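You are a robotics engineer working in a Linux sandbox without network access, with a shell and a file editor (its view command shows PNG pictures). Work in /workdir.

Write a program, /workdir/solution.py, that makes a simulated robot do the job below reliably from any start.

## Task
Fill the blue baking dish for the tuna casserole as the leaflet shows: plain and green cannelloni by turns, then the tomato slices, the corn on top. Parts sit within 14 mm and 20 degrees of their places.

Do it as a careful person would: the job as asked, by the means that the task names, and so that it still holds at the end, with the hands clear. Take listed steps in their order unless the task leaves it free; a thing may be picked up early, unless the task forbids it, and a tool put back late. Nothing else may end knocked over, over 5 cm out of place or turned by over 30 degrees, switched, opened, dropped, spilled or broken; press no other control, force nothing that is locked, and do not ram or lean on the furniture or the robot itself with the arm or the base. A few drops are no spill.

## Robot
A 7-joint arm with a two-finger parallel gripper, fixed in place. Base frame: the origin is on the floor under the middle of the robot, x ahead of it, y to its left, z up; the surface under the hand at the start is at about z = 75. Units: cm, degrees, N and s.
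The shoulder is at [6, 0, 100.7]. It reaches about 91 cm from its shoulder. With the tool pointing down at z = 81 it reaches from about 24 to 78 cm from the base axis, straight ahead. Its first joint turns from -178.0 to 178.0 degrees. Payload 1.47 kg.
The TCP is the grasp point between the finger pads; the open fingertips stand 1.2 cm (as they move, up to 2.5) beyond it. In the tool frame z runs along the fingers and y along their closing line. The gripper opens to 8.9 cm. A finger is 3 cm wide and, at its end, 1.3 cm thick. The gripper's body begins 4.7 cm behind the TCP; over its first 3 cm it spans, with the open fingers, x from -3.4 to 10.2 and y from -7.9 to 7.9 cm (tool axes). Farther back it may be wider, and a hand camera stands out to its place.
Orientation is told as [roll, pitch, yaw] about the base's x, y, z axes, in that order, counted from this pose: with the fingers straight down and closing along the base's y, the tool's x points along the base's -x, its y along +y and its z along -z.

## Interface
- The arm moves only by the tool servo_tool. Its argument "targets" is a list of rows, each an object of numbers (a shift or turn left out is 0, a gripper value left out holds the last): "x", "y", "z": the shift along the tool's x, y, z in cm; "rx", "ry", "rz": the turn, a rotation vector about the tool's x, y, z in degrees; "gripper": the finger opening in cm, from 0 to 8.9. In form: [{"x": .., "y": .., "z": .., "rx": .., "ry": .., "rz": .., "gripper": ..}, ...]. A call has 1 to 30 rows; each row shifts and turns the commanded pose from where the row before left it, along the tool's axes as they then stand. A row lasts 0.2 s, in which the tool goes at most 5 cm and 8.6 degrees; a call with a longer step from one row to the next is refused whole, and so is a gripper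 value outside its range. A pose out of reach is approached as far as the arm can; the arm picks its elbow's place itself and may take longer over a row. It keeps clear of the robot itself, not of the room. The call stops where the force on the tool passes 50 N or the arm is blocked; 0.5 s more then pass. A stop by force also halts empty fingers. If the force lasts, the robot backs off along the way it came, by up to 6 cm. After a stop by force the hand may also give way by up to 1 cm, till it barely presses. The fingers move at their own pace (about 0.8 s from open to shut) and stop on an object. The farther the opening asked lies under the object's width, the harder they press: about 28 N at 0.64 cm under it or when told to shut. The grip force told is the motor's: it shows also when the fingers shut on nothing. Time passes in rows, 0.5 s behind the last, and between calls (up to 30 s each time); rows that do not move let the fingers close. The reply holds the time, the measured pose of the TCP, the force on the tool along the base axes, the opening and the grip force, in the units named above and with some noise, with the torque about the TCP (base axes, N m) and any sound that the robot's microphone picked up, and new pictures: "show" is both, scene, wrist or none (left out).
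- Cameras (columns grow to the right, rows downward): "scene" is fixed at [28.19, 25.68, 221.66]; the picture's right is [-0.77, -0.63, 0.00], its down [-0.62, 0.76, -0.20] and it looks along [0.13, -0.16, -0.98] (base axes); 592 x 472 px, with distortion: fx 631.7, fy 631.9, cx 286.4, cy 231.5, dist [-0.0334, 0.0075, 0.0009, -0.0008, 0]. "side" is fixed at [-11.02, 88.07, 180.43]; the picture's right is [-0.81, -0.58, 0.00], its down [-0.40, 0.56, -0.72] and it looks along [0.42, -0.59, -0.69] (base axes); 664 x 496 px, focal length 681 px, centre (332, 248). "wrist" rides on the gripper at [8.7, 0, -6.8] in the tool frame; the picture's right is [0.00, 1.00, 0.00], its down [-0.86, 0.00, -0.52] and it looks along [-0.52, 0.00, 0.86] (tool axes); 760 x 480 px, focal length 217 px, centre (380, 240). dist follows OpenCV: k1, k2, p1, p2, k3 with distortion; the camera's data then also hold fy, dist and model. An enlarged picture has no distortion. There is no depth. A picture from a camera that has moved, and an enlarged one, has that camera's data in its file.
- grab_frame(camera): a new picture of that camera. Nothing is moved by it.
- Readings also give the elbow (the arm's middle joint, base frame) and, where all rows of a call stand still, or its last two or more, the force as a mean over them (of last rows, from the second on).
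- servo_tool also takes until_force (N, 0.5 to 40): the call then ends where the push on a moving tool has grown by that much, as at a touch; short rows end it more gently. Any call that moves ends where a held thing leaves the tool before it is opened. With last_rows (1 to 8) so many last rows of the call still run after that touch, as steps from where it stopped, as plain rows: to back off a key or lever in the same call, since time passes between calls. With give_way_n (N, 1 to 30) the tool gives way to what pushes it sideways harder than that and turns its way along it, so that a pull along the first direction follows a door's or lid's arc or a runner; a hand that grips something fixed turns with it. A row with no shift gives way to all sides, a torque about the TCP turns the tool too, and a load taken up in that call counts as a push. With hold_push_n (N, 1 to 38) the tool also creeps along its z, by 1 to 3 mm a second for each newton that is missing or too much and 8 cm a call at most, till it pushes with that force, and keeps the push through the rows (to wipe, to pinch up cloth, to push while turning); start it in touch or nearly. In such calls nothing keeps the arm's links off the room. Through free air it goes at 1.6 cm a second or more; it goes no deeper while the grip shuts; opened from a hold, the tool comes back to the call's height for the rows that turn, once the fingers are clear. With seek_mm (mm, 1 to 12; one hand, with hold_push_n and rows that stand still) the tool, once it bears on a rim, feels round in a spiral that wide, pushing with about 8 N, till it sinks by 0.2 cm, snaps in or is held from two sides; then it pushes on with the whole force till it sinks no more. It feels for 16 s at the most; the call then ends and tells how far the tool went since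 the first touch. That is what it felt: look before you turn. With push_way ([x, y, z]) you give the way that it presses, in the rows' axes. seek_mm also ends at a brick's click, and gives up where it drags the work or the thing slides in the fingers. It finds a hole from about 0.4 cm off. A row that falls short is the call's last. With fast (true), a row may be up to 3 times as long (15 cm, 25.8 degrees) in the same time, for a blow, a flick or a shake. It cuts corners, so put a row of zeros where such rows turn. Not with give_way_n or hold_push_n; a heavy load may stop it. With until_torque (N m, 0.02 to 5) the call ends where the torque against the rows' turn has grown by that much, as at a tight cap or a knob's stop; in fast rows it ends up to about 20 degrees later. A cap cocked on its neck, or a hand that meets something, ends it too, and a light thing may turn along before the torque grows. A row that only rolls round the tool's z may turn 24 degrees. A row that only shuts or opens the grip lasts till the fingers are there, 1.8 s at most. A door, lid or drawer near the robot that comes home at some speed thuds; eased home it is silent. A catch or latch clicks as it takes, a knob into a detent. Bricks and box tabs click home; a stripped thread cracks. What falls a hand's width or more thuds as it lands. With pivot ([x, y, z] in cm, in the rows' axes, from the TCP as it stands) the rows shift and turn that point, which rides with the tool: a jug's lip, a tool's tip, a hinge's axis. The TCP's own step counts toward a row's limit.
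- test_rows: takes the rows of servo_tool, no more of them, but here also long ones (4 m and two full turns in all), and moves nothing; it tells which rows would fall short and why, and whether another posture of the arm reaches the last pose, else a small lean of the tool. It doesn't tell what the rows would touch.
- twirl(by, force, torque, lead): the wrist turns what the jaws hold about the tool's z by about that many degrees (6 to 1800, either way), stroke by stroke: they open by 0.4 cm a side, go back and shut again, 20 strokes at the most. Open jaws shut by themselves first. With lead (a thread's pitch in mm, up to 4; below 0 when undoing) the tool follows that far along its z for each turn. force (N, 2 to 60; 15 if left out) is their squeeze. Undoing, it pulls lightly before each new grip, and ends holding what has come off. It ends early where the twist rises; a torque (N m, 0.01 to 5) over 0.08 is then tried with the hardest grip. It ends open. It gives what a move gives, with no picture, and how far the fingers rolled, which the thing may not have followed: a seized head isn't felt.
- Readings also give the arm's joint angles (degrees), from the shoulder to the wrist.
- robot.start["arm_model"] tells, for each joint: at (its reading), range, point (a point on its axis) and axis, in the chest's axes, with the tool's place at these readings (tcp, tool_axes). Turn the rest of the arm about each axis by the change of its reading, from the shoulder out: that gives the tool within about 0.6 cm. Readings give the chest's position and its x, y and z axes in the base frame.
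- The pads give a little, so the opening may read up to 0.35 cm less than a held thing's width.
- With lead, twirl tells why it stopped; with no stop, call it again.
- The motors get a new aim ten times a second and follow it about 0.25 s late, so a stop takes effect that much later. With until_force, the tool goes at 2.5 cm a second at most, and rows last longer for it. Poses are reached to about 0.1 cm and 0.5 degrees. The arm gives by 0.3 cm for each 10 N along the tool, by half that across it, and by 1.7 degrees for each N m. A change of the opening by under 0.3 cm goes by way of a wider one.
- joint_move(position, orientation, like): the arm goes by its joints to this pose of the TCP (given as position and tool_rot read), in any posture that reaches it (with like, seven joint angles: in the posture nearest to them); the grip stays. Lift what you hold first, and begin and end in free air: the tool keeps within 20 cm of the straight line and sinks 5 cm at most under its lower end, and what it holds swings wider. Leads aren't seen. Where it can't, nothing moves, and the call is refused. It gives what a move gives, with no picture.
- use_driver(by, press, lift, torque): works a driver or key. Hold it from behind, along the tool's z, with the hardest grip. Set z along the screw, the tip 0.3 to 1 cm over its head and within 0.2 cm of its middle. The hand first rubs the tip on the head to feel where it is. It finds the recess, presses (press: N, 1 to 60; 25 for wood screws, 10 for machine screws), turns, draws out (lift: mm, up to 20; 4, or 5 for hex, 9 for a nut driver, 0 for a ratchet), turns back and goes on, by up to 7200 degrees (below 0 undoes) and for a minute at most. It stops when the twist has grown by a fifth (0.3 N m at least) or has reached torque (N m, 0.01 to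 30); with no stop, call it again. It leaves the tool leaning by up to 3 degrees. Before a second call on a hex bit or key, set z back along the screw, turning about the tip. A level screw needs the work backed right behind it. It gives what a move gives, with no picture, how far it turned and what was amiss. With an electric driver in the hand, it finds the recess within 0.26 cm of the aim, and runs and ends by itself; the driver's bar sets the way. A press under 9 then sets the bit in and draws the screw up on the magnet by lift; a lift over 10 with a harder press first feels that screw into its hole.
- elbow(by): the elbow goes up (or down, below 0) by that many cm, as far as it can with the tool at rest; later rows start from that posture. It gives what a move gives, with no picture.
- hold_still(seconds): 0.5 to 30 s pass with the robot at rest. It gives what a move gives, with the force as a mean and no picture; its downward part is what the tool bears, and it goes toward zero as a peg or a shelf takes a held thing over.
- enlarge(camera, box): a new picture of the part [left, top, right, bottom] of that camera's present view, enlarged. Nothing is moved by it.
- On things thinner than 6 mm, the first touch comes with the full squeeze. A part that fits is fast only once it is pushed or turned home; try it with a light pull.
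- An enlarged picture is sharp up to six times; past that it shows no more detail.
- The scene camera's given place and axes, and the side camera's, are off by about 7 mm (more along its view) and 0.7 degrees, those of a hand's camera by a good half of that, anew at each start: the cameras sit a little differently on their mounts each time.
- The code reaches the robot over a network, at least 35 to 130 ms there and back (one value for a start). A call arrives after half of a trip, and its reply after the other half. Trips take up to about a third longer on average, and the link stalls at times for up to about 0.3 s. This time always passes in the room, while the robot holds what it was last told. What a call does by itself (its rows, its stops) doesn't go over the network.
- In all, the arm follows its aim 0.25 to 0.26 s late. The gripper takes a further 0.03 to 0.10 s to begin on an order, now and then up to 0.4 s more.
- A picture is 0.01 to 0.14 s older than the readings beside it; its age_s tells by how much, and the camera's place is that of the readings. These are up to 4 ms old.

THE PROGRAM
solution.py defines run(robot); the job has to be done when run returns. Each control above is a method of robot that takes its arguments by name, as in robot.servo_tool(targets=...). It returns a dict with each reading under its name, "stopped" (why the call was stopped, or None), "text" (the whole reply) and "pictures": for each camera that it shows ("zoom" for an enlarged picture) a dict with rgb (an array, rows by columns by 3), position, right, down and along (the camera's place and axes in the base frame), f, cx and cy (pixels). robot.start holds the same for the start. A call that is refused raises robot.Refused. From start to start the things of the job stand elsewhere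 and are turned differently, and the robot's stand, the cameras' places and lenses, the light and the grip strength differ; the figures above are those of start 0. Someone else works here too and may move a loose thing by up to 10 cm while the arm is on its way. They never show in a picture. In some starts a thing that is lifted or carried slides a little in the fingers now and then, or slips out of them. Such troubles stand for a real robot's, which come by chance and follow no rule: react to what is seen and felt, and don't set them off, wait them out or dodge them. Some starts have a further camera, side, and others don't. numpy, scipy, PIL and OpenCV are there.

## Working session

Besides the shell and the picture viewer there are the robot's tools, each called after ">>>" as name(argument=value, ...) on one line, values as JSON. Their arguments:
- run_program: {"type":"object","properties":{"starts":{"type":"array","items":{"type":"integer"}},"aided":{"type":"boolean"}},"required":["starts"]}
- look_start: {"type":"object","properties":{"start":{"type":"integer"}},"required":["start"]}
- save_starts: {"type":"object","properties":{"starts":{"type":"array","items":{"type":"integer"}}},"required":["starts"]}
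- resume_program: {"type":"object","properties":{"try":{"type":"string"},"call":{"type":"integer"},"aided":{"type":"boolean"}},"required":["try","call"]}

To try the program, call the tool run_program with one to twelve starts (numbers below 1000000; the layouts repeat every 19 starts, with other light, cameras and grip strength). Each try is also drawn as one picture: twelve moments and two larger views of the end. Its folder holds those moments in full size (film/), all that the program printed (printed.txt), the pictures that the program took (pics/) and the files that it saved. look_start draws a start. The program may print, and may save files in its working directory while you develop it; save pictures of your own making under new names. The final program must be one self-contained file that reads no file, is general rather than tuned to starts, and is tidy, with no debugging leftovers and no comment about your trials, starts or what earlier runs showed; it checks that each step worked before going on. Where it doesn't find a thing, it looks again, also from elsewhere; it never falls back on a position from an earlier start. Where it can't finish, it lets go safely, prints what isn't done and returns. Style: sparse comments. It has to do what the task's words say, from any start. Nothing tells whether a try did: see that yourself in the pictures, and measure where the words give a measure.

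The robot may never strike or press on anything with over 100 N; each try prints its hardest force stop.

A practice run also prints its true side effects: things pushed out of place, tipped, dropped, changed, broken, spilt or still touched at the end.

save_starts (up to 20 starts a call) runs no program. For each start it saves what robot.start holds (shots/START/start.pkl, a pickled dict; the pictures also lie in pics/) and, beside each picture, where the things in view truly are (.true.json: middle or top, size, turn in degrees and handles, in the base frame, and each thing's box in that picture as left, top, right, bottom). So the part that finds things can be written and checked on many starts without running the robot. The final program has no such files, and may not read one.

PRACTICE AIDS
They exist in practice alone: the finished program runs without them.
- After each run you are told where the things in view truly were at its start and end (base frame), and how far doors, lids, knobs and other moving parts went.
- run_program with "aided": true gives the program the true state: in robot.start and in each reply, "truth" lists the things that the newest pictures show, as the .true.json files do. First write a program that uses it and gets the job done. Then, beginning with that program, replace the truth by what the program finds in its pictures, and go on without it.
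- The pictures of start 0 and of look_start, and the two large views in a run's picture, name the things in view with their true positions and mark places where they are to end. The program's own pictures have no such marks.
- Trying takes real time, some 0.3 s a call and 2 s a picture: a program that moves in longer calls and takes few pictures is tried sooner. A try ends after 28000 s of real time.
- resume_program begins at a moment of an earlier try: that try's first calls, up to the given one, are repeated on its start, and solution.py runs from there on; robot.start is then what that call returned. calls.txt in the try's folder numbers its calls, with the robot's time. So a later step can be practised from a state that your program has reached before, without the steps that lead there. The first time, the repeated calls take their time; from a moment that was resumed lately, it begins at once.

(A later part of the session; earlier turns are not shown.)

```bash
cd /workdir; ls; wc -l src/*; cat build.sh; cat src/z_dev.py
```

```text
build.sh
dev
pics
runs
shots
solution.py
src
src_v1
src_v2
src_v3
start0
view
  589 src/a_vision.py
  183 src/b_motion.py
  101 src/b_study.py
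  257 src/c_plans.py
  509 src/d_job.py
  127 src/z_dev.py
 1766 total
#!/bin/bash
cd /workdir; cat src/a_vision.py src/b_motion.py src/b_study.py src/c_plans.py src/d_job.py > dev/sol.py
if [ "$1" = final ]; then cp dev/sol.py solution.py; else cat dev/sol.py src/z_dev.py > solution.py; fi
python -c "import ast;ast.parse(open('solution.py').read())" && wc -l solution.py


# ======== development tail (not part of the final program)
import pickle, time, traceback, builtins
np.set_printoptions(precision=2, suppress=True, linewidth=200)
_KN = {'plain': 'plain', 'spina': 'green', 'tomat': 'tomato', 'corn ': 'corn', 'blue ': 'dish'}
_LOG, _LOOKS, _ST = [], [], dict(cook=None, calls=0)
def _log(*a):
    c = _ST['cook']; t = c.arm.reply['clock'] if c else 0
    _LOG.append('%5.0f #%d ' % (t, _ST['calls']) + ' '.join(str(x) for x in a))
def print(*a):
    _log('>>', *a); _ST['prints'] = _ST.get('prints', 0) + 1
    if _ST['prints'] < 5 or not str(a[0]).startswith('Trying'): builtins.print(*a)
def _truth(cook, part):
    T = [t for t in cook.arm.reply.get('truth') or [] if _KN.get(t['name'][:5]) == part.kind]
    if not T: return None
    t = min(T, key=lambda t: flat_distance(t['centre'], part.at))
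    return t if flat_distance(t['centre'], part.at) < 4 else None
def _err(cook, part):
    t = _truth(cook, part)
    if t is None: return 'n/a'
    c = np.array(t['centre'], float)
    if part.kind == 'dish': c[2] = TABLE
    yaw = wrap(part.yaw - t['yaw'] - (90 if part.kind in TUBES else 0), 180) if part.kind in ('dish', *TUBES) else 0
    return '%s yaw %.0f tilt %.0f/%s' % ((part.at - c) @ cook.arm.tool.axes, yaw, part.tilt, t['tilt'])
def _wrap(cls, name, after):
    f = getattr(cls, name)
    def g(self, *a, **k):
        r = f(self, *a, **k); after(self, r, *a, **k); return r
    setattr(cls, name, g)
def _init(self, r, *a): _ST['cook'] = self
_wrap(Cook, '__init__', _init)
def _read(self, r, reply):
    _ST['calls'] += 1
    s = reply.get('stopped')
    if s and 'as much as was asked' not in s: _log('STOP', s[:150], self.tool.at, reply['ft_force'], self.opening)
    if 'sound' in reply and reply['sound']: _log('SOUND', reply['sound'])
_wrap(Arm, 'read', _read)
def _look(self, v, *a, **k):
    _LOOKS.append(dict(call=_ST['calls'] - 1, p=v.tool.at, R=v.tool.axes, opening=v.opening, mount=self.mount, truth=self.arm.reply.get('truth'),
        things=[(t.kind, t.at, t.axes) for t in self.things()], held=self.held and (self.held.kind, self.held.at, self.held.axes), wood=self.wood))
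_wrap(Cook, 'look', _look)
_wrap(Cook, 'get_ready', lambda s, r: _log('READY mount', s.mount, 'dish', s.dish.at[:2], '%.0f' % s.dish.yaw, 'leaflet', s.leaflet.at[:2], '%.0f' % s.leaflet.yaw, {k: sum(p.kind == k for p in s.parts) for k in SIZE}))
_wrap(Cook, 'approach', lambda s, r, p, pl: _log('PICK' if r[1].shift is None else ('DRAG %s' if r[1].from_above else 'PUSH %s') % (r[1].shift @ s.dish.axes)[:2], r[0].kind, s.dish.local(r[0].at), 'err', _err(s, r[0]), 'post', posture(r[1].tool)[[0, 3, 4, 5]].round(), r[1].opening, 'J', np.round(s.arm.reply['joint angles']).astype(int), 'E', np.round(s.arm.reply['elbow']).astype(int)))
_wrap(Cook, 'park', lambda s, r: _log('PARK', r))
_wrap(Arm, 'feel', lambda s, r, g: _log('  feel short %.2f' % r, 'off', g.local(s.tool.at)[:2], 'F', s.reply['ft_force'], 'touch' if s.reply['stopped'] else ''))
_wrap(Arm, 'grip', lambda s, r, o: _log('  grip %.2f -> %.2f' % (o, s.opening), s.reply['grasp_force'], 'F', s.reply['ft_force']))
def _hover(s, r, place, attempt):
    tool, fall, way = r; q = s.dish.relative(tool.carrying(s.held))
    _log('PUT', place.at[:2], 'at', q.at, 'tilt %.0f fall %.1f' % (q.tilt, fall), 'held', s.held.at, 'post', posture(tool)[[0, 3, 4, 5]].round())
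_wrap(Cook, 'hover', _hover)
def _track(s, r, v):
    if r > 0.5: _log('  dish moved %.1f' % r)
    if s.held: _log('  over: dish', _err(s, s.dish), '| held', _err(s, s.load()[0]))
_wrap(Cook, 'track_dish', _track)
def _inspect(s, r):
    out = []
    for p in s.layer():
        pl = min((pl for pl in s.places if pl.kind == p.kind), key=lambda pl: flat_distance(s.dish.world(pl.at), p.at))
        t = _truth(s, p); d = [t for t in s.arm.reply.get('truth') or [] if t['name'][:4] == 'blue']
        tr = ''
        if t and d:
            D = lying(at_height(d[0]['centre'], TABLE), s.dish.yaw + wrap(d[0]['yaw'] - s.dish.yaw, 180)); tr = '(%.1f)' % np.linalg.norm(D.local(t['centre']) - pl.at)
        e = s.dish.local(p.at) - pl.at
        out.append((pl.at[1], pl.at[0], '%s%.1f,%.1f,%.1f/%.0f%s' % (p.kind[0], *e, p.tilt, tr)))
    _log('SEE', *[o[2] for o in sorted(out)])
_wrap(Cook, 'inspect', _inspect)
_STUDIES = []
def _enc(v):
    return dict(p=v.tool.at, R=v.tool.axes, opening=v.opening, mount=_ST['cook'].mount, wood=_ST['cook'].wood, truth=_ST['cook'].arm.reply.get('truth'),
        pic=dict(f=v.focal, cx=v.centre[0] + .5, cy=v.centre[1] + .5, position=v.given.at, right=v.given.axes[:, 0], down=v.given.axes[:, 1], along=v.given.axes[:, 2],
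        jpg=cv2.imencode('.jpg', v.rgb.astype(np.uint8)[..., ::-1], [cv2.IMWRITE_JPEG_QUALITY, 97, cv2.IMWRITE_JPEG_SAMPLING_FACTOR, cv2.IMWRITE_JPEG_SAMPLING_FACTOR_444])[1]))
_study = study
def study(views, dish, believed, kinds, level):
    t0 = time.process_time(); r = _study(views, dish, believed, kinds, level); c = _ST['cook']
    _STUDIES.append(dict(why='run', views=[_enc(v) for v in views], things=[(t.kind, t.at, t.axes) for t in c.things()], kinds=sorted(kinds), dish=(dish.at, dish.axes), call=_ST['calls'], level=level - TABLE, result=[(t.kind, t.at, t.axes) for t in r]))
    _log('STUDY', len(_STUDIES) - 1, '%d->%d' % (len(believed), len(r)), 'unsure' * c.unsure, '%.0fs' % (time.process_time() - t0)); return r
def _enl(s, r, v): _ST['calls'] += 1
_wrap(Cook, 'enlarged', _enl)
_fit_held = fit_held
def fit_held(part, view):
    r = _fit_held(part, view); d = part.relative(r[0])
    _log('  held change', d.at, '%.0f' % angle_between(part, r[0]), 'share %.2f' % r[1]); return r
PROVOKE = 0.3
_rng = np.random.default_rng()
_follow = Arm.follow
def follow(self, poses, opening=None, **options):
    c = _ST['cook']
    if c and c.held and len(poses) > 3 and not options and _rng.random() < PROVOKE:
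        near = [i for i, p in enumerate(poses[:-1]) if box_distance(c.dish.local(p.carrying(c.held).at)[:2], DISH_OUTER) < 4.5 and p.at[2] > 84]
        if near and flat_distance(poses[0].at, poses[-1].at) > 5:
            k = int(_rng.choice(near)); rows = []; w = gripped_width(c.held.kind)
            for a, b in itertools.pairwise([self.tool, *poses[:k + 1]]):
                step = a.relative(b); rows.append(dict(zip(("x", "y", "z", "rx", "ry", "rz"), np.r_[step.at, Rotation.from_matrix(step.axes).as_rotvec(degrees=True)].tolist())))
            rows += [dict(gripper=w + 1.0), {}, dict(gripper=w - 1.5), {}]
            if len(rows) <= 30:
                self.read(self.robot.servo_tool(targets=rows)); _log('PROVOKED at', c.dish.local(c.load()[0].at), c.held.kind); return True
    return _follow(self, poses, opening, **options)
Arm.follow = follow
def _guard(name):
    f = getattr(Cook, name)
    def g(self, *a):
        try: return f(self, *a)
        except Setback: raise
        except Exception: _log(traceback.format_exc()); builtins.print(traceback.format_exc()[-600:]); raise
    setattr(Cook, name, g)
_guard('fill'); _guard('get_ready')
FIRST_LAYER, ONLY_STRAYS = 0, False
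_fill, _improve = Cook.fill, Cook.improve
def fill(self, places):
    _ST['layer'] = _ST.get('layer', -1) + 1
    if _ST['layer'] >= FIRST_LAYER:
        self.unsure = self.unsure or ONLY_STRAYS
        return _fill(self, places)
    self.places = places; self.parts += [self.dish.carrying(p) for p in places]
    self.wanted = [kind for kind in self.wanted if kind not in self.kinds()]; return True
def improve(self, unfilled, strays):
    if ONLY_STRAYS and not strays: raise KeyError('no strays left')
    return _improve(self, unfilled, strays)
Cook.fill, Cook.improve = fill, improve
_run = run
def run(robot):
    t0 = time.process_time()
    try: _run(robot)
    except Exception: _log(traceback.format_exc()); builtins.print(traceback.format_exc()[-600:])
    _log('END cpu %.0f' % (time.process_time() - t0))
    open('log.txt', 'w').write('\n'.join(_LOG) + '\n'); pickle.dump(_LOOKS, open('looks.pkl', 'wb')); pickle.dump(_STUDIES, open('studies.pkl', 'wb'))
```

```bash
cd /workdir; cat src/a_vision.py
```

```text
"""Fill the baking dish as the leaflet shows: cannelloni by turns, tomato slices, corn.

Everything is found with the wrist camera, by fitting the outlines of the known shapes.
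Units are cm and degrees, in the robot's base frame unless a name says otherwise.
"""
import functools
import itertools
from collections import Counter
from dataclasses import dataclass, replace

import cv2
import numpy as np
from scipy.ndimage import binary_fill_holes
from scipy.optimize import differential_evolution, least_squares
from scipy.spatial.transform import Rotation

UP = np.array([0.0, 0.0, 1.0])
SHOULDER = np.array([6.0, 0.0, 100.7])
TABLE = 75.0
BOARDS = {"white": 0.8, "brown": 1.0}
DISH_RIM = 6.2
DISH_OUTER, DISH_INNER = np.array([12.05, 7.35]), np.array([11.45, 6.6])
SIZE = {"plain": np.array([10.5, 3.06, 2.32]), "green": np.array([10.5, 3.06, 2.2]),
        "tomato": np.array([5.12, 5.12, 0.96]), "corn": np.array([4.05, 4.05, 1.8])}
TUBES = ("plain", "green")
LEAFLET_WIDTH, LEAFLET_HEIGHT, LEAFLET_LEAN, LEAFLET_DEPTH = 42.0, 30.0, 30.0, 20.0
# Middle (across, up) and slant of each dish drawn on the leaflet.
LEAFLET_DRAWINGS = [(-13.7, 18.9, -13), (-0.3, 18.9, -13), (13.2, 18.9, -13),
                    (-13.7, 5.8, -13), (-0.2, 7.0, -13), (13.3, 6.4, 0)]

FINGERS_DOWN = np.diag([1.0, -1.0, -1.0])
REPORTED_ZERO = np.diag([-1.0, 1.0, -1.0])
CARRY_HEIGHT = TABLE + DISH_RIM + 3.3
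SURVEY_HEIGHT = 110.0
RELEASE_GAP = 0.45
# How far off (cm, degrees) a part is let be, by how often its place has been corrected.
ALLOWED = (1.4, 20.0)
TOLERANCES = [(1.15, 16.0), (1.25, 18.0)] + [(1.35, 19.0)] * 4 + [(2.2, 60.0)]


# ---------------------------------------------------------------- geometry

def turn(vector):
    return Rotation.from_rotvec(vector, degrees=True).as_matrix()


def heading(angle):
    return np.array([np.cos(np.radians(angle)), np.sin(np.radians(angle)), 0.0])


def bearing(vector):
    return np.degrees(np.arctan2(vector[1], vector[0]))


def azimuth(point):
    return bearing(point - SHOULDER)


def wrap(angle, period=360.0):
    return (angle + period / 2) % period - period / 2


def flat_distance(a, b):
    return float(np.hypot(a[0] - b[0], a[1] - b[1]))


def at_height(points, z):
    return np.asarray(points) * (1, 1, 0) + UP * z


def ramp(x, low, high):
    return np.clip((x - low) / (high - low), 0.0, 1.0)


def box_distance(points, half, rounding=0.0):
    """Signed distance to a rounded box about the origin, in any number of dimensions."""
    q = np.abs(points) - np.asarray(half) + rounding
    return np.linalg.norm(np.maximum(q, 0), axis=-1) + np.minimum(q.max(axis=-1), 0) - rounding


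@dataclass(eq=False)
class Pose:
    """A place and its axes (columns). Things lie with z up and x along their length."""
    at: np.ndarray
    axes: np.ndarray
    kind: str = ""

    def world(self, points):
        return np.asarray(points) @ self.axes.T + self.at

    def local(self, points):
        return (np.asarray(points) - self.at) @ self.axes

    def moved(self, change):
        """Shifted along its own axes and, with three more numbers, turned about them."""
        axes = self.axes @ turn(change[3:]) if len(change) > 3 else self.axes
        return Pose(self.world(change[:3]), axes, self.kind)

    def carrying(self, inner):
        return Pose(self.world(inner.at), self.axes @ inner.axes, inner.kind)

    def relative(self, other):
        return Pose(self.local(other.at), self.axes.T @ other.axes, other.kind)

    @property
    def yaw(self):
        return bearing(self.axes[:, 0])

    @property
    def tilt(self):
        return np.degrees(np.arccos(min(1.0, abs(self.axes[2, 2]))))


def lying(at, yaw=0.0, kind=""):
    return Pose(np.array(at, float), turn(UP * yaw), kind)


def face_up(part):
    return part if part.axes[2, 2] >= 0 else replace(part, axes=part.axes @ FINGERS_DOWN)


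def rings(kind):
    """Closed curves whose convex hull is the thing's shape."""
    t = np.linspace(0, 2 * np.pi, 48, endpoint=False) + np.pi / 48
    c, s = np.cos(t), np.sin(t)
    if kind == "dish":
        def ring(inset, z):
            corner = 1.5 - inset
            return np.c_[np.sign(c) * (DISH_OUTER[0] - 1.5) + corner * c,
                         np.sign(s) * (DISH_OUTER[1] - 1.5) + corner * s, np.full_like(t, z)]
        return [ring(0.0, DISH_RIM - 0.25), ring(0.15, DISH_RIM), ring(0.5, 0.3)]
    x, y, z = SIZE[kind] / 2
    if kind in TUBES:
        c, s = np.sign(c) * np.abs(c) ** 0.8, np.sign(s) * np.abs(s) ** 0.8
        return [np.c_[np.full_like(t, end), y * c, z * s] for end in (-x, x)]
    return [np.c_[x * c, y * s, np.full_like(t, level)] for level in (0.1 - z, z - 0.1)]


RINGS = {kind: rings(kind) for kind in ("dish", *SIZE)}


# ---------------------------------------------------------------- the hand's shape

def tip_reach(opening):
    """How far the fingertips stand beyond the TCP; the fingers swing on 5.5 cm links."""
    return np.sqrt(5.5 ** 2 - (opening / 2 - 0.9) ** 2) - 3.0


def hand_blocks(opening):
    """Convex pieces of the hand in the tool frame, each as a list of corners."""
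    tip, pad = tip_reach(opening), opening / 2
    blocks = []
    for side in (-1, 1):
        for width, profile in ((1.5, [(0, 0), (0.75, 0), (0.75, 4), (0, 4)]),
                               (1.0, [(0.7, 0.8), (1.35, 0.8), (1.6, 4.5), (0.2, 4.5)]),
                               (1.6, [(0.2, 4.2), (1.6, 4.2), (4.6, 7.2), (-0.3, 7.2)])):
            blocks.append(np.array([(x, side * (pad + out), tip - back)
                                    for x in (-width, width) for out, back in profile]))
    blocks.append(np.array(list(itertools.product((-3.5, 3.5), (-5.2, 5.2), (-4.7, -7.5)))))
    return blocks


# ---------------------------------------------------------------- pictures

class View:
    """A wrist picture with its colour maps; `mount` corrects the camera's given pose."""

    def __init__(self, picture, tool, opening, mount, wood=None):
        self.rgb = picture["rgb"].astype(np.float32)
        self.focal = picture["f"]
        self.centre = np.array([picture["cx"], picture["cy"]]) - 0.5
        self.given = Pose(np.array(picture["position"], float),
                          np.array([picture[k] for k in ("right", "down", "along")], float).T)
        self.tool, self.opening = tool, opening
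        self.sort_colours(*self.hues(wood))
        self.remount(mount)

    def hues(self, wood):
        """Log ratios of red to green and green to blue, and the brightness, against the table top's."""
        smooth = cv2.GaussianBlur(self.rgb, (0, 0), 0.7)
        logs = np.log(smooth + 4)
        a, b, light = logs[..., 0] - logs[..., 1], logs[..., 1] - logs[..., 2], smooth.max(axis=2)
        full_red, full_green, full_blue = np.moveaxis(ramp(smooth, 244, 251), 2, 0)
        guess, reach = ((0.25, 0.42), (0.13, 0.2)) if wood is None else (wood, (0.06, 0.1))
        wooden = (abs(a - guess[0]) < reach[0]) & (abs(b - guess[1]) < reach[1]) & (light > 90)
        sound = wooden & (full_red == 0)
        if sound.sum() > 8000:
            wood = float(np.median(a[sound])), float(np.median(b[sound])), float(np.median(light[wooden]))
        self.wood = wood
        wood = wood or (0.24, 0.37, 180.0)
        a, b, light = a - wood[0] + 0.24, (b - wood[1] + 0.37) * (1 - full_green * full_blue), light / wood[2]
        # An overexposed channel is restored as for white, pasta or wood, whichever the others suggest.
        dull = ramp(smooth[..., 1] * np.exp(wood[0]) / wood[2], 1.25, 1.19) * ramp(b, 0.1, 0.2)
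        woody = np.maximum(dull, ramp(b, 0.32, 0.35) * ramp(b, 0.48, 0.42)) * full_red * (1 - full_green)
        woody = cv2.morphologyEx(woody, cv2.MORPH_OPEN, np.ones((5, 5), np.uint8))
        a += full_red * np.maximum(0.08 * ramp(b, 0.05, 0.15) + 0.16 * woody - a, 0)
        return a, b + full_green * 0.1 * ramp(b, 0.04, 0.1), light

    def sort_colours(self, a, b, light):
        # Shaded flanks take on the table's hue.
        lit, shade = ramp(light, 0.12, 0.2), ramp(light, 0.8, 0.4)
        warm = ramp(a + 0.1 * b, -0.01, 0.04) * lit
        green = ramp(a - 0.13 * shade * ramp(b, 0.45, 0.65), -0.03, -0.09) * ramp(b, 0.1, 0.22) * lit
        self.maps = {
            "plain": warm * ramp(b - 2.1 * a + 0.13 * shade, -0.06, 0.02) * ramp(b, 0.13, 0.2) * ramp(b, 0.72, 0.6),
            "corn": warm * ramp(b - 2.1 * a, -0.06, 0.02) * ramp(b, 0.45, 0.62) * (1 - green),
            "green": green,
            "tomato": (ramp(a, 0.06, 0.14) * ramp(light, 0.3, 0.45)
                       * ramp(b - a * (0.33 + 0.3 * ramp(a, 0.55, 0.75)), 0.06, -0.02)),
            "dish": ramp(a + b, -0.1, -0.3) * ramp(b, 0.0, -0.08),
            "white": ramp(np.hypot(a, b), 0.2, 0.13) * ramp(light, 0.5, 0.65),
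            "brown": (ramp(a, 0.22, 0.28) * ramp(a, 0.7, 0.6) * ramp(b - a, 0.02, -0.04)
                      * ramp(b - 0.3 * a, -0.02, 0.04) * ramp(light, 1.0, 0.9)),
        }

    def remount(self, mount):
        self.camera = self.given.carrying(Pose(mount[:3], turn(mount[3:])))
        self.hand = np.zeros(self.rgb.shape[:2], np.float32)
        for block in hand_blocks(self.opening):
            self.paint(self.hand, self.tool.world(block))
        self.calibrated = bool(mount.any())
        margin = 5 if self.calibrated else 41
        self.hand = cv2.dilate(self.hand, np.ones((margin, margin), np.uint8))

    def paint(self, mask, points):
        """Fill the picture of the points' convex hull, cut off just in front of the camera."""
        depth = self.camera.local(points)[:, 2] - 1.0
        ahead, behind = depth > 0, depth <= 0
        if not ahead.any():
            return
        share = depth[ahead, None] / (depth[ahead, None] - depth[behind])
        cuts = points[ahead, None] + share[..., None] * (points[behind] - points[ahead, None])
        pixels = self.project(np.vstack([points[ahead], cuts.reshape(-1, 3)]))
        hull = cv2.convexHull(pixels.astype(np.float32))
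        cv2.fillConvexPoly(mask, np.round(hull).astype(np.int32), 1.0)

    def project(self, points, camera=None):
        q = (camera or self.camera).local(points)
        return self.centre + self.focal * q[..., :2] / np.maximum(q[..., 2:], 0.01)

    def scale(self, points):
        """Pixels per cm at these points."""
        return self.focal / np.maximum(self.camera.local(points)[..., 2], 1.0)

    def hidden(self, covers=()):
        """Mask of what the hand and these things cover; a "rim" covers all outside the dish."""
        mask = self.hand.copy()
        for cover in covers:
            patch = np.zeros_like(mask)
            self.paint(patch, cover.world(corners(cover.kind)))
            mask = np.maximum(mask, 1 - patch if cover.kind == "rim" else patch)
        return mask

    def in_sight(self, thing, hidden):
        """The share of the thing's outline that nothing covers."""
        pixels = self.project(thing.world(corners(thing.kind)))
        return 1.0 - float(sample(hidden, pixels, 1.0).mean())

    def filled(self, part, hidden):
        """The share of the part's picture that has its colour, or glare."""
        patch = np.zeros_like(hidden)
        self.paint(patch, part.world(corners(part.kind) * 0.85))
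        patch *= 1 - hidden
        return float(np.sum(np.maximum(self.maps[part.kind], self.maps["white"]) * patch) / max(patch.sum(), 1.0))


def corners(kind):
    if kind == "rim":
        return RINGS["dish"][1] * (*(1 - 0.5 / DISH_OUTER), 1)
    if kind != "leaflet":
        return np.vstack(RINGS[kind])
    sheet = leaflet_points(np.array(list(itertools.product((-1, 1), (0, 1))))
                           * (LEAFLET_WIDTH / 2, LEAFLET_HEIGHT))
    return np.vstack([sheet, sheet * (1, 1, 0)])


def top_of(part):
    return part.world(corners(part.kind))[:, 2].max()


def sample(image, pixels, outside=0.0):
    grid = np.clip(pixels, -9, 9999).astype(np.float32)
    flat = grid.reshape(-1, 2)
    rows = np.resize(flat, (len(flat) // 1024 + 1, 1024, 2))
    values = cv2.remap(image, rows, None, cv2.INTER_LINEAR,
                       borderMode=cv2.BORDER_CONSTANT, borderValue=outside)
    return values.reshape(-1, *image.shape[2:])[:len(flat)].reshape(grid.shape[:-1] + image.shape[2:])


def plan_grid(middle, radius, z, cell):
    steps = np.arange(-radius, radius + cell / 2, cell)
    x, y = np.meshgrid(middle[0] + steps, middle[1] + steps)
    return np.dstack([x, y, np.full_like(x, z)])


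# ---------------------------------------------------------------- outline fitting

def outline(view, thing):
    """Points (in the thing's frame) on the border of its colour, with outward pixel normals."""
    curves = RINGS[thing.kind]
    if thing.kind in TUBES:
        # The filling shows at the ends, so only the arcs that face the camera count.
        ring = curves[0]
        edge = np.roll(ring, -1, 0) - np.roll(ring, 1, 0)
        facing = np.einsum("ij,ij->i", np.cross(edge, (1, 0, 0)),
                           thing.local(view.camera.at) - ring) > 0
        first = np.argmax(facing & ~np.roll(facing, 1))
        arc = (first + np.arange(max(facing.sum(), 2))) % len(ring)
        loop = np.vstack([curves[0][arc], curves[1][arc[::-1]]])
    else:
        cloud = np.vstack(curves)
        pixels = view.project(thing.world(cloud)).astype(np.float32)
        loop = cloud[cv2.convexHull(pixels, returnPoints=False)[:, 0]]
    loop = np.vstack([loop, loop[:1]])
    strides = np.diff(loop, axis=0)
    if thing.kind != "dish":
        # Foreshortened stretches get fewer points.
        sight_line = thing.local(view.camera.at) / np.linalg.norm(view.camera.at - thing.at)
        strides = strides - 0.9 * np.outer(strides @ sight_line, sight_line)
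    length = np.r_[0, np.cumsum(np.linalg.norm(strides, axis=1))]
    stations = np.linspace(0, length[-1], 160 if thing.kind == "dish" else 64, endpoint=False)

    def along(shift):
        return np.column_stack([np.interp((stations + shift) % length[-1], length, c) for c in loop.T])

    points = along(0.0)
    pixels = view.project(thing.world(points))
    tangent = view.project(thing.world(along(0.1))) - view.project(thing.world(along(-0.1)))
    normals = tangent[:, ::-1] * (1, -1) / (np.linalg.norm(tangent, axis=1, keepdims=True) + 1e-9)
    normals *= np.sign(np.sum(normals * (pixels - pixels.mean(axis=0))))
    keep = view.camera.local(thing.world(points))[:, 2] > 2.0
    if thing.kind == "dish":
        keep &= (points[:, 2] > DISH_RIM - 0.5) & (abs(points[:, 1]) > 4.2)
    return points[keep], pixels[keep], normals[keep]


def find_edges(view, thing, hidden, reach):
    """Search across the outline, `reach` cm each way, for the end of the thing's colour."""
    points, pixels, normals = outline(view, thing)
    clear = sample(hidden, pixels[:, None] + normals[:, None] * np.array([[-3], [0], [3]]), 1.0)
    clear = clear.max(axis=1) < 0.5 if len(points) else np.zeros(0, bool)
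    points, pixels, normals = points[clear], pixels[clear], normals[clear]
    if len(points) < 3:
        return points[:0], pixels[:0], normals[:0], 0
    # A tube's place along its length is the least sure, so its ends are sought farther off.
    stretch = 1.0 + 1.2 * ((thing.kind in TUBES and reach > 0.5) & (abs(points[:, 0]) > 5.2))
    span = np.clip(reach * stretch * view.scale(thing.world(points)), 2.0, 50.0)
    offsets = np.arange(-2 * int(span.max()) - 8, 2 * int(span.max()) + 9) / 2
    probes = pixels[:, None] + normals[:, None] * offsets[:, None]
    colour, rgb = sample(view.maps[thing.kind], probes), sample(view.rgb, probes)
    step = cv2.filter2D(colour, -1, np.array([[1.0] * 6 + [0] + [-1.0] * 6]) / 6)
    step[cv2.dilate(sample(hidden, probes, 1.0), np.ones((1, 7), np.uint8)) > 0.5] = 0
    distance = abs(offsets) / span[:, None]
    best = np.argmax(step * (distance <= 1) * (1 - 0.3 * distance), axis=1)
    rows = np.arange(len(points))
    found = (step[rows, best] > 0.35) & (distance[rows, best] <= 1)
    # The steepest change of the raw colours nearby places the edge within a pixel.
    slope = np.sum(np.gradient(rgb, axis=1) ** 2, axis=2) ** 2
    slope *= abs(offsets - offsets[best, None]) <= 1.5
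    shift = (slope @ offsets) / (slope.sum(axis=1) + 1e-6)
    edges = pixels + normals * shift[:, None]
    return points[found], edges[found], (normals / stretch[:, None])[found], len(points)


def misfit(view, thing, edges, camera=None):
    points, pixels, normals, _ = edges
    return np.sum((view.project(thing.world(points), camera) - pixels) * normals, axis=1)


def fit(thing, views, freedom, covers=(), reaches=(1.2, 0.6, 0.3, 0.25)):
    """Fit a thing to its edges; `freedom` is the spread allowed along and about its axes.

    Returns the pose and the share of the visible outline that bears it out.
    """
    freedom = np.array(freedom, float)
    masks = [view.hidden(covers) for view in views]
    change = np.zeros(6)
    for reach in reaches:
        pose = thing.moved(change * freedom)
        edges = [find_edges(view, pose, mask, reach) for view, mask in zip(views, masks)]
        if sum(len(e[0]) for e in edges) < 12:
            return thing, 0.0

        def errors(c):
            moved = thing.moved(c * freedom)
            return np.concatenate([misfit(v, moved, e) for v, e in zip(views, edges)])

        spread = max(0.8, 0.35 * reach * float(np.mean([v.scale(pose.at) for v in views])))
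        error = errors(change)
        slopes = np.column_stack([(errors(change + d) - error) * 100 for d in np.eye(6) / 100])
        step = np.zeros(6)
        for _ in range(6):
            weighted = slopes.T * (0.3 / spread ** 2 / (1 + ((error + slopes @ step) / spread) ** 2) ** 2)
            step = -np.linalg.solve(weighted @ slopes + np.eye(6), weighted @ error + change)
        change += step
    pose = thing.moved(change * freedom)
    shares = [np.sum(abs(misfit(v, pose, e)) < max(1.2, 0.12 * v.scale(pose.at))) / max(e[3], 24)
              for v, e in zip(views, edges)]
    return pose, float(min(shares))


def fit_part(part, views, covers=(), **options):
    swing = (3, 8, 20) if part.kind in TUBES else (10, 10, 0)
    part, share = fit(part, views, (2, 2, 1, *swing), covers, **options)
    return face_up(part), share


def slid_to(part, z, view):
    """The part moved along the line of sight to this height."""
    eye = view.camera.at
    return replace(part, at=eye + (part.at - eye) * (z - eye[2]) / (part.at[2] - eye[2]))


def fit_unsure(guess, view, covers):
    """Fit a part from a rough guess; it may also lie higher, rolled, slanted or on edge."""
    best = fit_part(guess, [view], covers)
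    if guess.kind in TUBES:
        slides = [(-1.8, 0, 0), (1.8, 0, 0)]
        slants = [(slide, 0, 0, 0, pitch, 0) for slide in (-1, 1) for pitch in (0, -30, 30)]
    else:
        slides = []
        slants = [(0, 0, 0, *heading(angle) * tilt) for tilt in (45, 90) for angle in range(0, 360, tilt)]
    raised = [slid_to(guess, guess.at[2] + rise, view) for rise in (1.2, 4.5)]
    for starts, enough, margin in (([best[0].moved(slide) for slide in slides], 0.9, 0.03),
                                   (raised, 0.8, 0.1),
                                   ([pose.moved(slant) for pose in raised for slant in slants], 0.8, 0.15)):
        if starts and best[1] < enough:
            other = max((fit_part(start, [view], covers) for start in starts), key=lambda result: result[1])
            best = other if other[1] > max(best[1] + margin, 0.65) else best
    return best


def fit_held(part, view):
    """A held part can only have slid and swung between the pads."""
    unmoved = fit(part, [view], (0.4, 0.1, 0.2, 1, 3, 1), reaches=(0.5, 0.3, 0.25))
    if unmoved[1] > 0.8:
        return unmoved
    guesses = [part.moved(np.array([slide, 0, 0, 0, swing, 0]))
               for slide in (0, -1.5, 1.5) for swing in (0, -25, 25)]
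    slid = max((fit(guess, [view], (2, 0.1, 1, 1, 15, 1)) for guess in guesses), key=lambda result: result[1])
    return slid if slid[1] > unmoved[1] + 0.1 else unmoved


def fit_dish(dish, views, covers=(), reaches=(1.5, 0.8, 0.4, 0.25)):
    lift = 0.0 if views[0].calibrated else 1.0
    return fit(dish, views, (3, 3, lift, 0, 0, 15), covers, reaches)


def calibrate(dish, views, mount):
    """Find how the camera sits on its mount, from views of the dish from several sides."""
    spread = np.array([0.5, 0.5, 0.5, 0.5, 0.5, 0.5, 5, 5, 20])
    values = np.r_[mount, 0, 0, 0]

    def placed(v):
        return dish.moved(np.array([v[6], v[7], 0, 0, 0, v[8]]))

    for reach in (2.0, 1.2, 0.6, 0.3, 0.25):
        edges = [find_edges(view, placed(values), view.hand, reach) for view in views]

        def errors(v):
            offset = Pose(v[:3], turn(v[3:6]))
            return np.concatenate([misfit(view, placed(v), e, view.given.carrying(offset))
                                   for view, e in zip(views, edges)])

        values = least_squares(lambda v: np.r_[errors(v) * 0.3, v / spread], values,
                               loss="soft_l1", f_scale=reach, x_scale=spread).x
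        for view in views:
            view.remount(values[:6])
    share = np.sum(abs(errors(values)) < 1.5) / max(sum(e[3] for e in edges), 100)
    return values[:6], placed(values), float(share)


# ---------------------------------------------------------------- finding things

def stencil(kind, yaw, cell):
    """Kernel that answers 1 to a patch of this outline standing alone."""
    radius = 17.0 if kind == "dish" else SIZE[kind][0] / 2 + 2.5
    points = plan_grid((0, 0), round(radius / cell) * cell, 0.0, cell) @ turn(UP * yaw)
    if kind == "dish":
        distance = box_distance(points[..., :2], DISH_OUTER, 1.5)
        inner, outer = (distance < -0.3) & (distance > -2.5), (distance > 1.2) & (distance < 3.2)
    else:
        half = SIZE[kind][:2] / 2
        distance = box_distance(points[..., :2], half, 0.3 if kind in TUBES else half[0])
        inner = (distance < -0.1) & (distance > (-9 if kind in TUBES else -0.7))
        outer = (distance > 0.7) & (distance < 1.6)
    return (inner / inner.sum() - outer / outer.sum()).astype(np.float32)


def spot(view, kind, middle, radius, z, hidden, least, limit=12):
    """Rough poses of things of one kind, from a plan of the picture at height z."""
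    cell = 0.6 if kind == "dish" else 0.3
    grid = plan_grid(middle, radius, z, cell)
    pixels = view.project(grid)
    plan = sample(view.maps[kind], pixels) * (1 - sample(hidden, pixels, 1.0))
    plan[view.scale(grid) < 2.5] = 0
    yaws = np.arange(0, 180, 10) if kind in ("dish", *TUBES) else np.zeros(1)
    answers = np.array([cv2.filter2D(plan, -1, stencil(kind, yaw, cell)) for yaw in yaws])
    score = answers.max(axis=0)
    found = []
    while len(found) < limit and score.max() > least:
        peak = np.unravel_index(np.argmax(score), score.shape)
        thing = lying(grid[peak], yaws[np.argmax(answers[:, peak[0], peak[1]])], kind)
        found.append(thing)
        half = DISH_OUTER if kind == "dish" else SIZE[kind][:2] / 2
        score[box_distance(thing.local(grid)[..., :2], half) < 0.6] = 0
    return found


def find_dish(view, middle, radius, covers=(), guesses=()):
    best, support = None, 0.55
    for guess in [*guesses, *spot(view, "dish", middle, radius, TABLE + 4.5, view.hidden(covers), 0.35, 4)]:
        dish, share = fit_dish(replace(guess, at=at_height(guess.at, TABLE)), [view], covers)
        if share > support:
            best, support = replace(dish, at=at_height(dish.at, TABLE)), share
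    return best


def coincide(part, other, distance):
    """Whether two sightings are of the same part."""
    along, across = abs((other.at - part.at) @ turn(UP * part.yaw))[:2]
    if part.kind in TUBES and abs(wrap(part.yaw - other.yaw, 180)) < 30:
        along = max(0.0, along - 4.0)
    return part.kind == other.kind and np.hypot(along, across) < distance


def find_parts(view, kind, middle, radius, base, covers=()):
    """Parts of one kind that lie on something at about the height `base`."""
    height, hidden = SIZE[kind][2], view.hidden(covers)
    found = []
    for guess in spot(view, kind, middle, radius, base + 0.7 * height, hidden, 0.3):
        if view.in_sight(guess, hidden) < 0.6:
            continue
        part, share = fit_unsure(guess.moved(UP * -0.2 * height), view, covers)
        eye = part.local(view.camera.at)
        plausible = view.filled(part, hidden) > 0.7 and abs(eye[0]) < 0.9 * np.linalg.norm(eye)
        if (share > 0.55 and TABLE - 1.0 < part.at[2] < TABLE + 10.0 and view.in_sight(part, hidden) > 0.75
                and (plausible or kind not in TUBES)):
            found.append((share, part))
    found.sort(key=lambda entry: -entry[0])
    parts = []
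    for _, part in found:
        if not any(coincide(part, other, 1.5) for other in parts):
            parts.append(part)
    return parts


def leaflet_points(marks):
    """Places on the sheet (across, up) in the leaflet's frame, whose y points to its back."""
    lean = np.radians(LEAFLET_LEAN)
    return np.c_[marks[:, 0], marks[:, 1] * np.sin(lean), marks[:, 1] * np.cos(lean)]


def leaflet_marks():
    frame = np.array([(x, y) for x in (-3, 0, 3) for y in (-2.7, 2.7)] + [(-4.9, 0), (4.9, 0)])
    blue = np.vstack([frame @ turn(UP * slant)[:2, :2].T + (x, y) for x, y, slant in LEAFLET_DRAWINGS])
    paper = np.array([(x, y) for x in (-20.3, -6.7, 6.7, 20.3) for y in np.arange(1.0, 24, 3)]
                     + [(x, 0.7) for x in np.arange(-18.0, 19, 3)])
    beside = np.array([(x, -0.9, 0.0) for x in np.arange(-20.0, 21, 4)])
    edges = leaflet_points(np.array([(x, y) for x in (-22.0, 22.0) for y in (1.0, 4, 8, 12, 16)]))
    return [("dish", leaflet_points(blue), 0.5), ("white", leaflet_points(paper), 0.5),
            ("white", np.vstack([beside, edges]), -0.4)]


def find_leaflet(views, dish):
    """Search round the dish for the sheet whose margins and drawings fit the pictures."""
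    def score(places, yaw, blur):
        total = np.zeros(len(places))
        for colour, marks, weight in leaflet_marks():
            points = places[:, None] + marks @ turn(UP * yaw).T
            seen, sums = 8.0, 0.0
            for view, maps in zip(views, blurred[blur]):
                pixels = view.project(points)
                visible = 1 - sample(view.hand, pixels, 1.0)
                seen = seen + visible.sum(axis=1)
                sums = sums + (sample(maps[colour], pixels) * visible).sum(axis=1)
            total += weight * sums / seen
        return total

    blurred = {blur: [{c: cv2.GaussianBlur(view.maps[c], (0, 0), blur) for c in ("dish", "white")}
                      for view in views] for blur in (4.0, 1.5)}
    middle, yaw = dish.at, azimuth(dish.at) - 90
    for radius, cell, swing, notch, blur in ((40, 2.0, 70, 7, 4.0), (3, 0.5, 6, 1.5, 1.5)):
        places = plan_grid(middle, radius, TABLE + 0.2, cell).reshape(-1, 3)
        yaws = yaw + np.arange(-swing, swing + 0.1, notch)
        scores = np.array([score(places, y, blur) for y in yaws])
        i, j = np.unravel_index(np.argmax(scores), scores.shape)
        middle, yaw = places[j], yaws[i]
    return lying(middle, yaw, "leaflet"), float(scores.max())
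```

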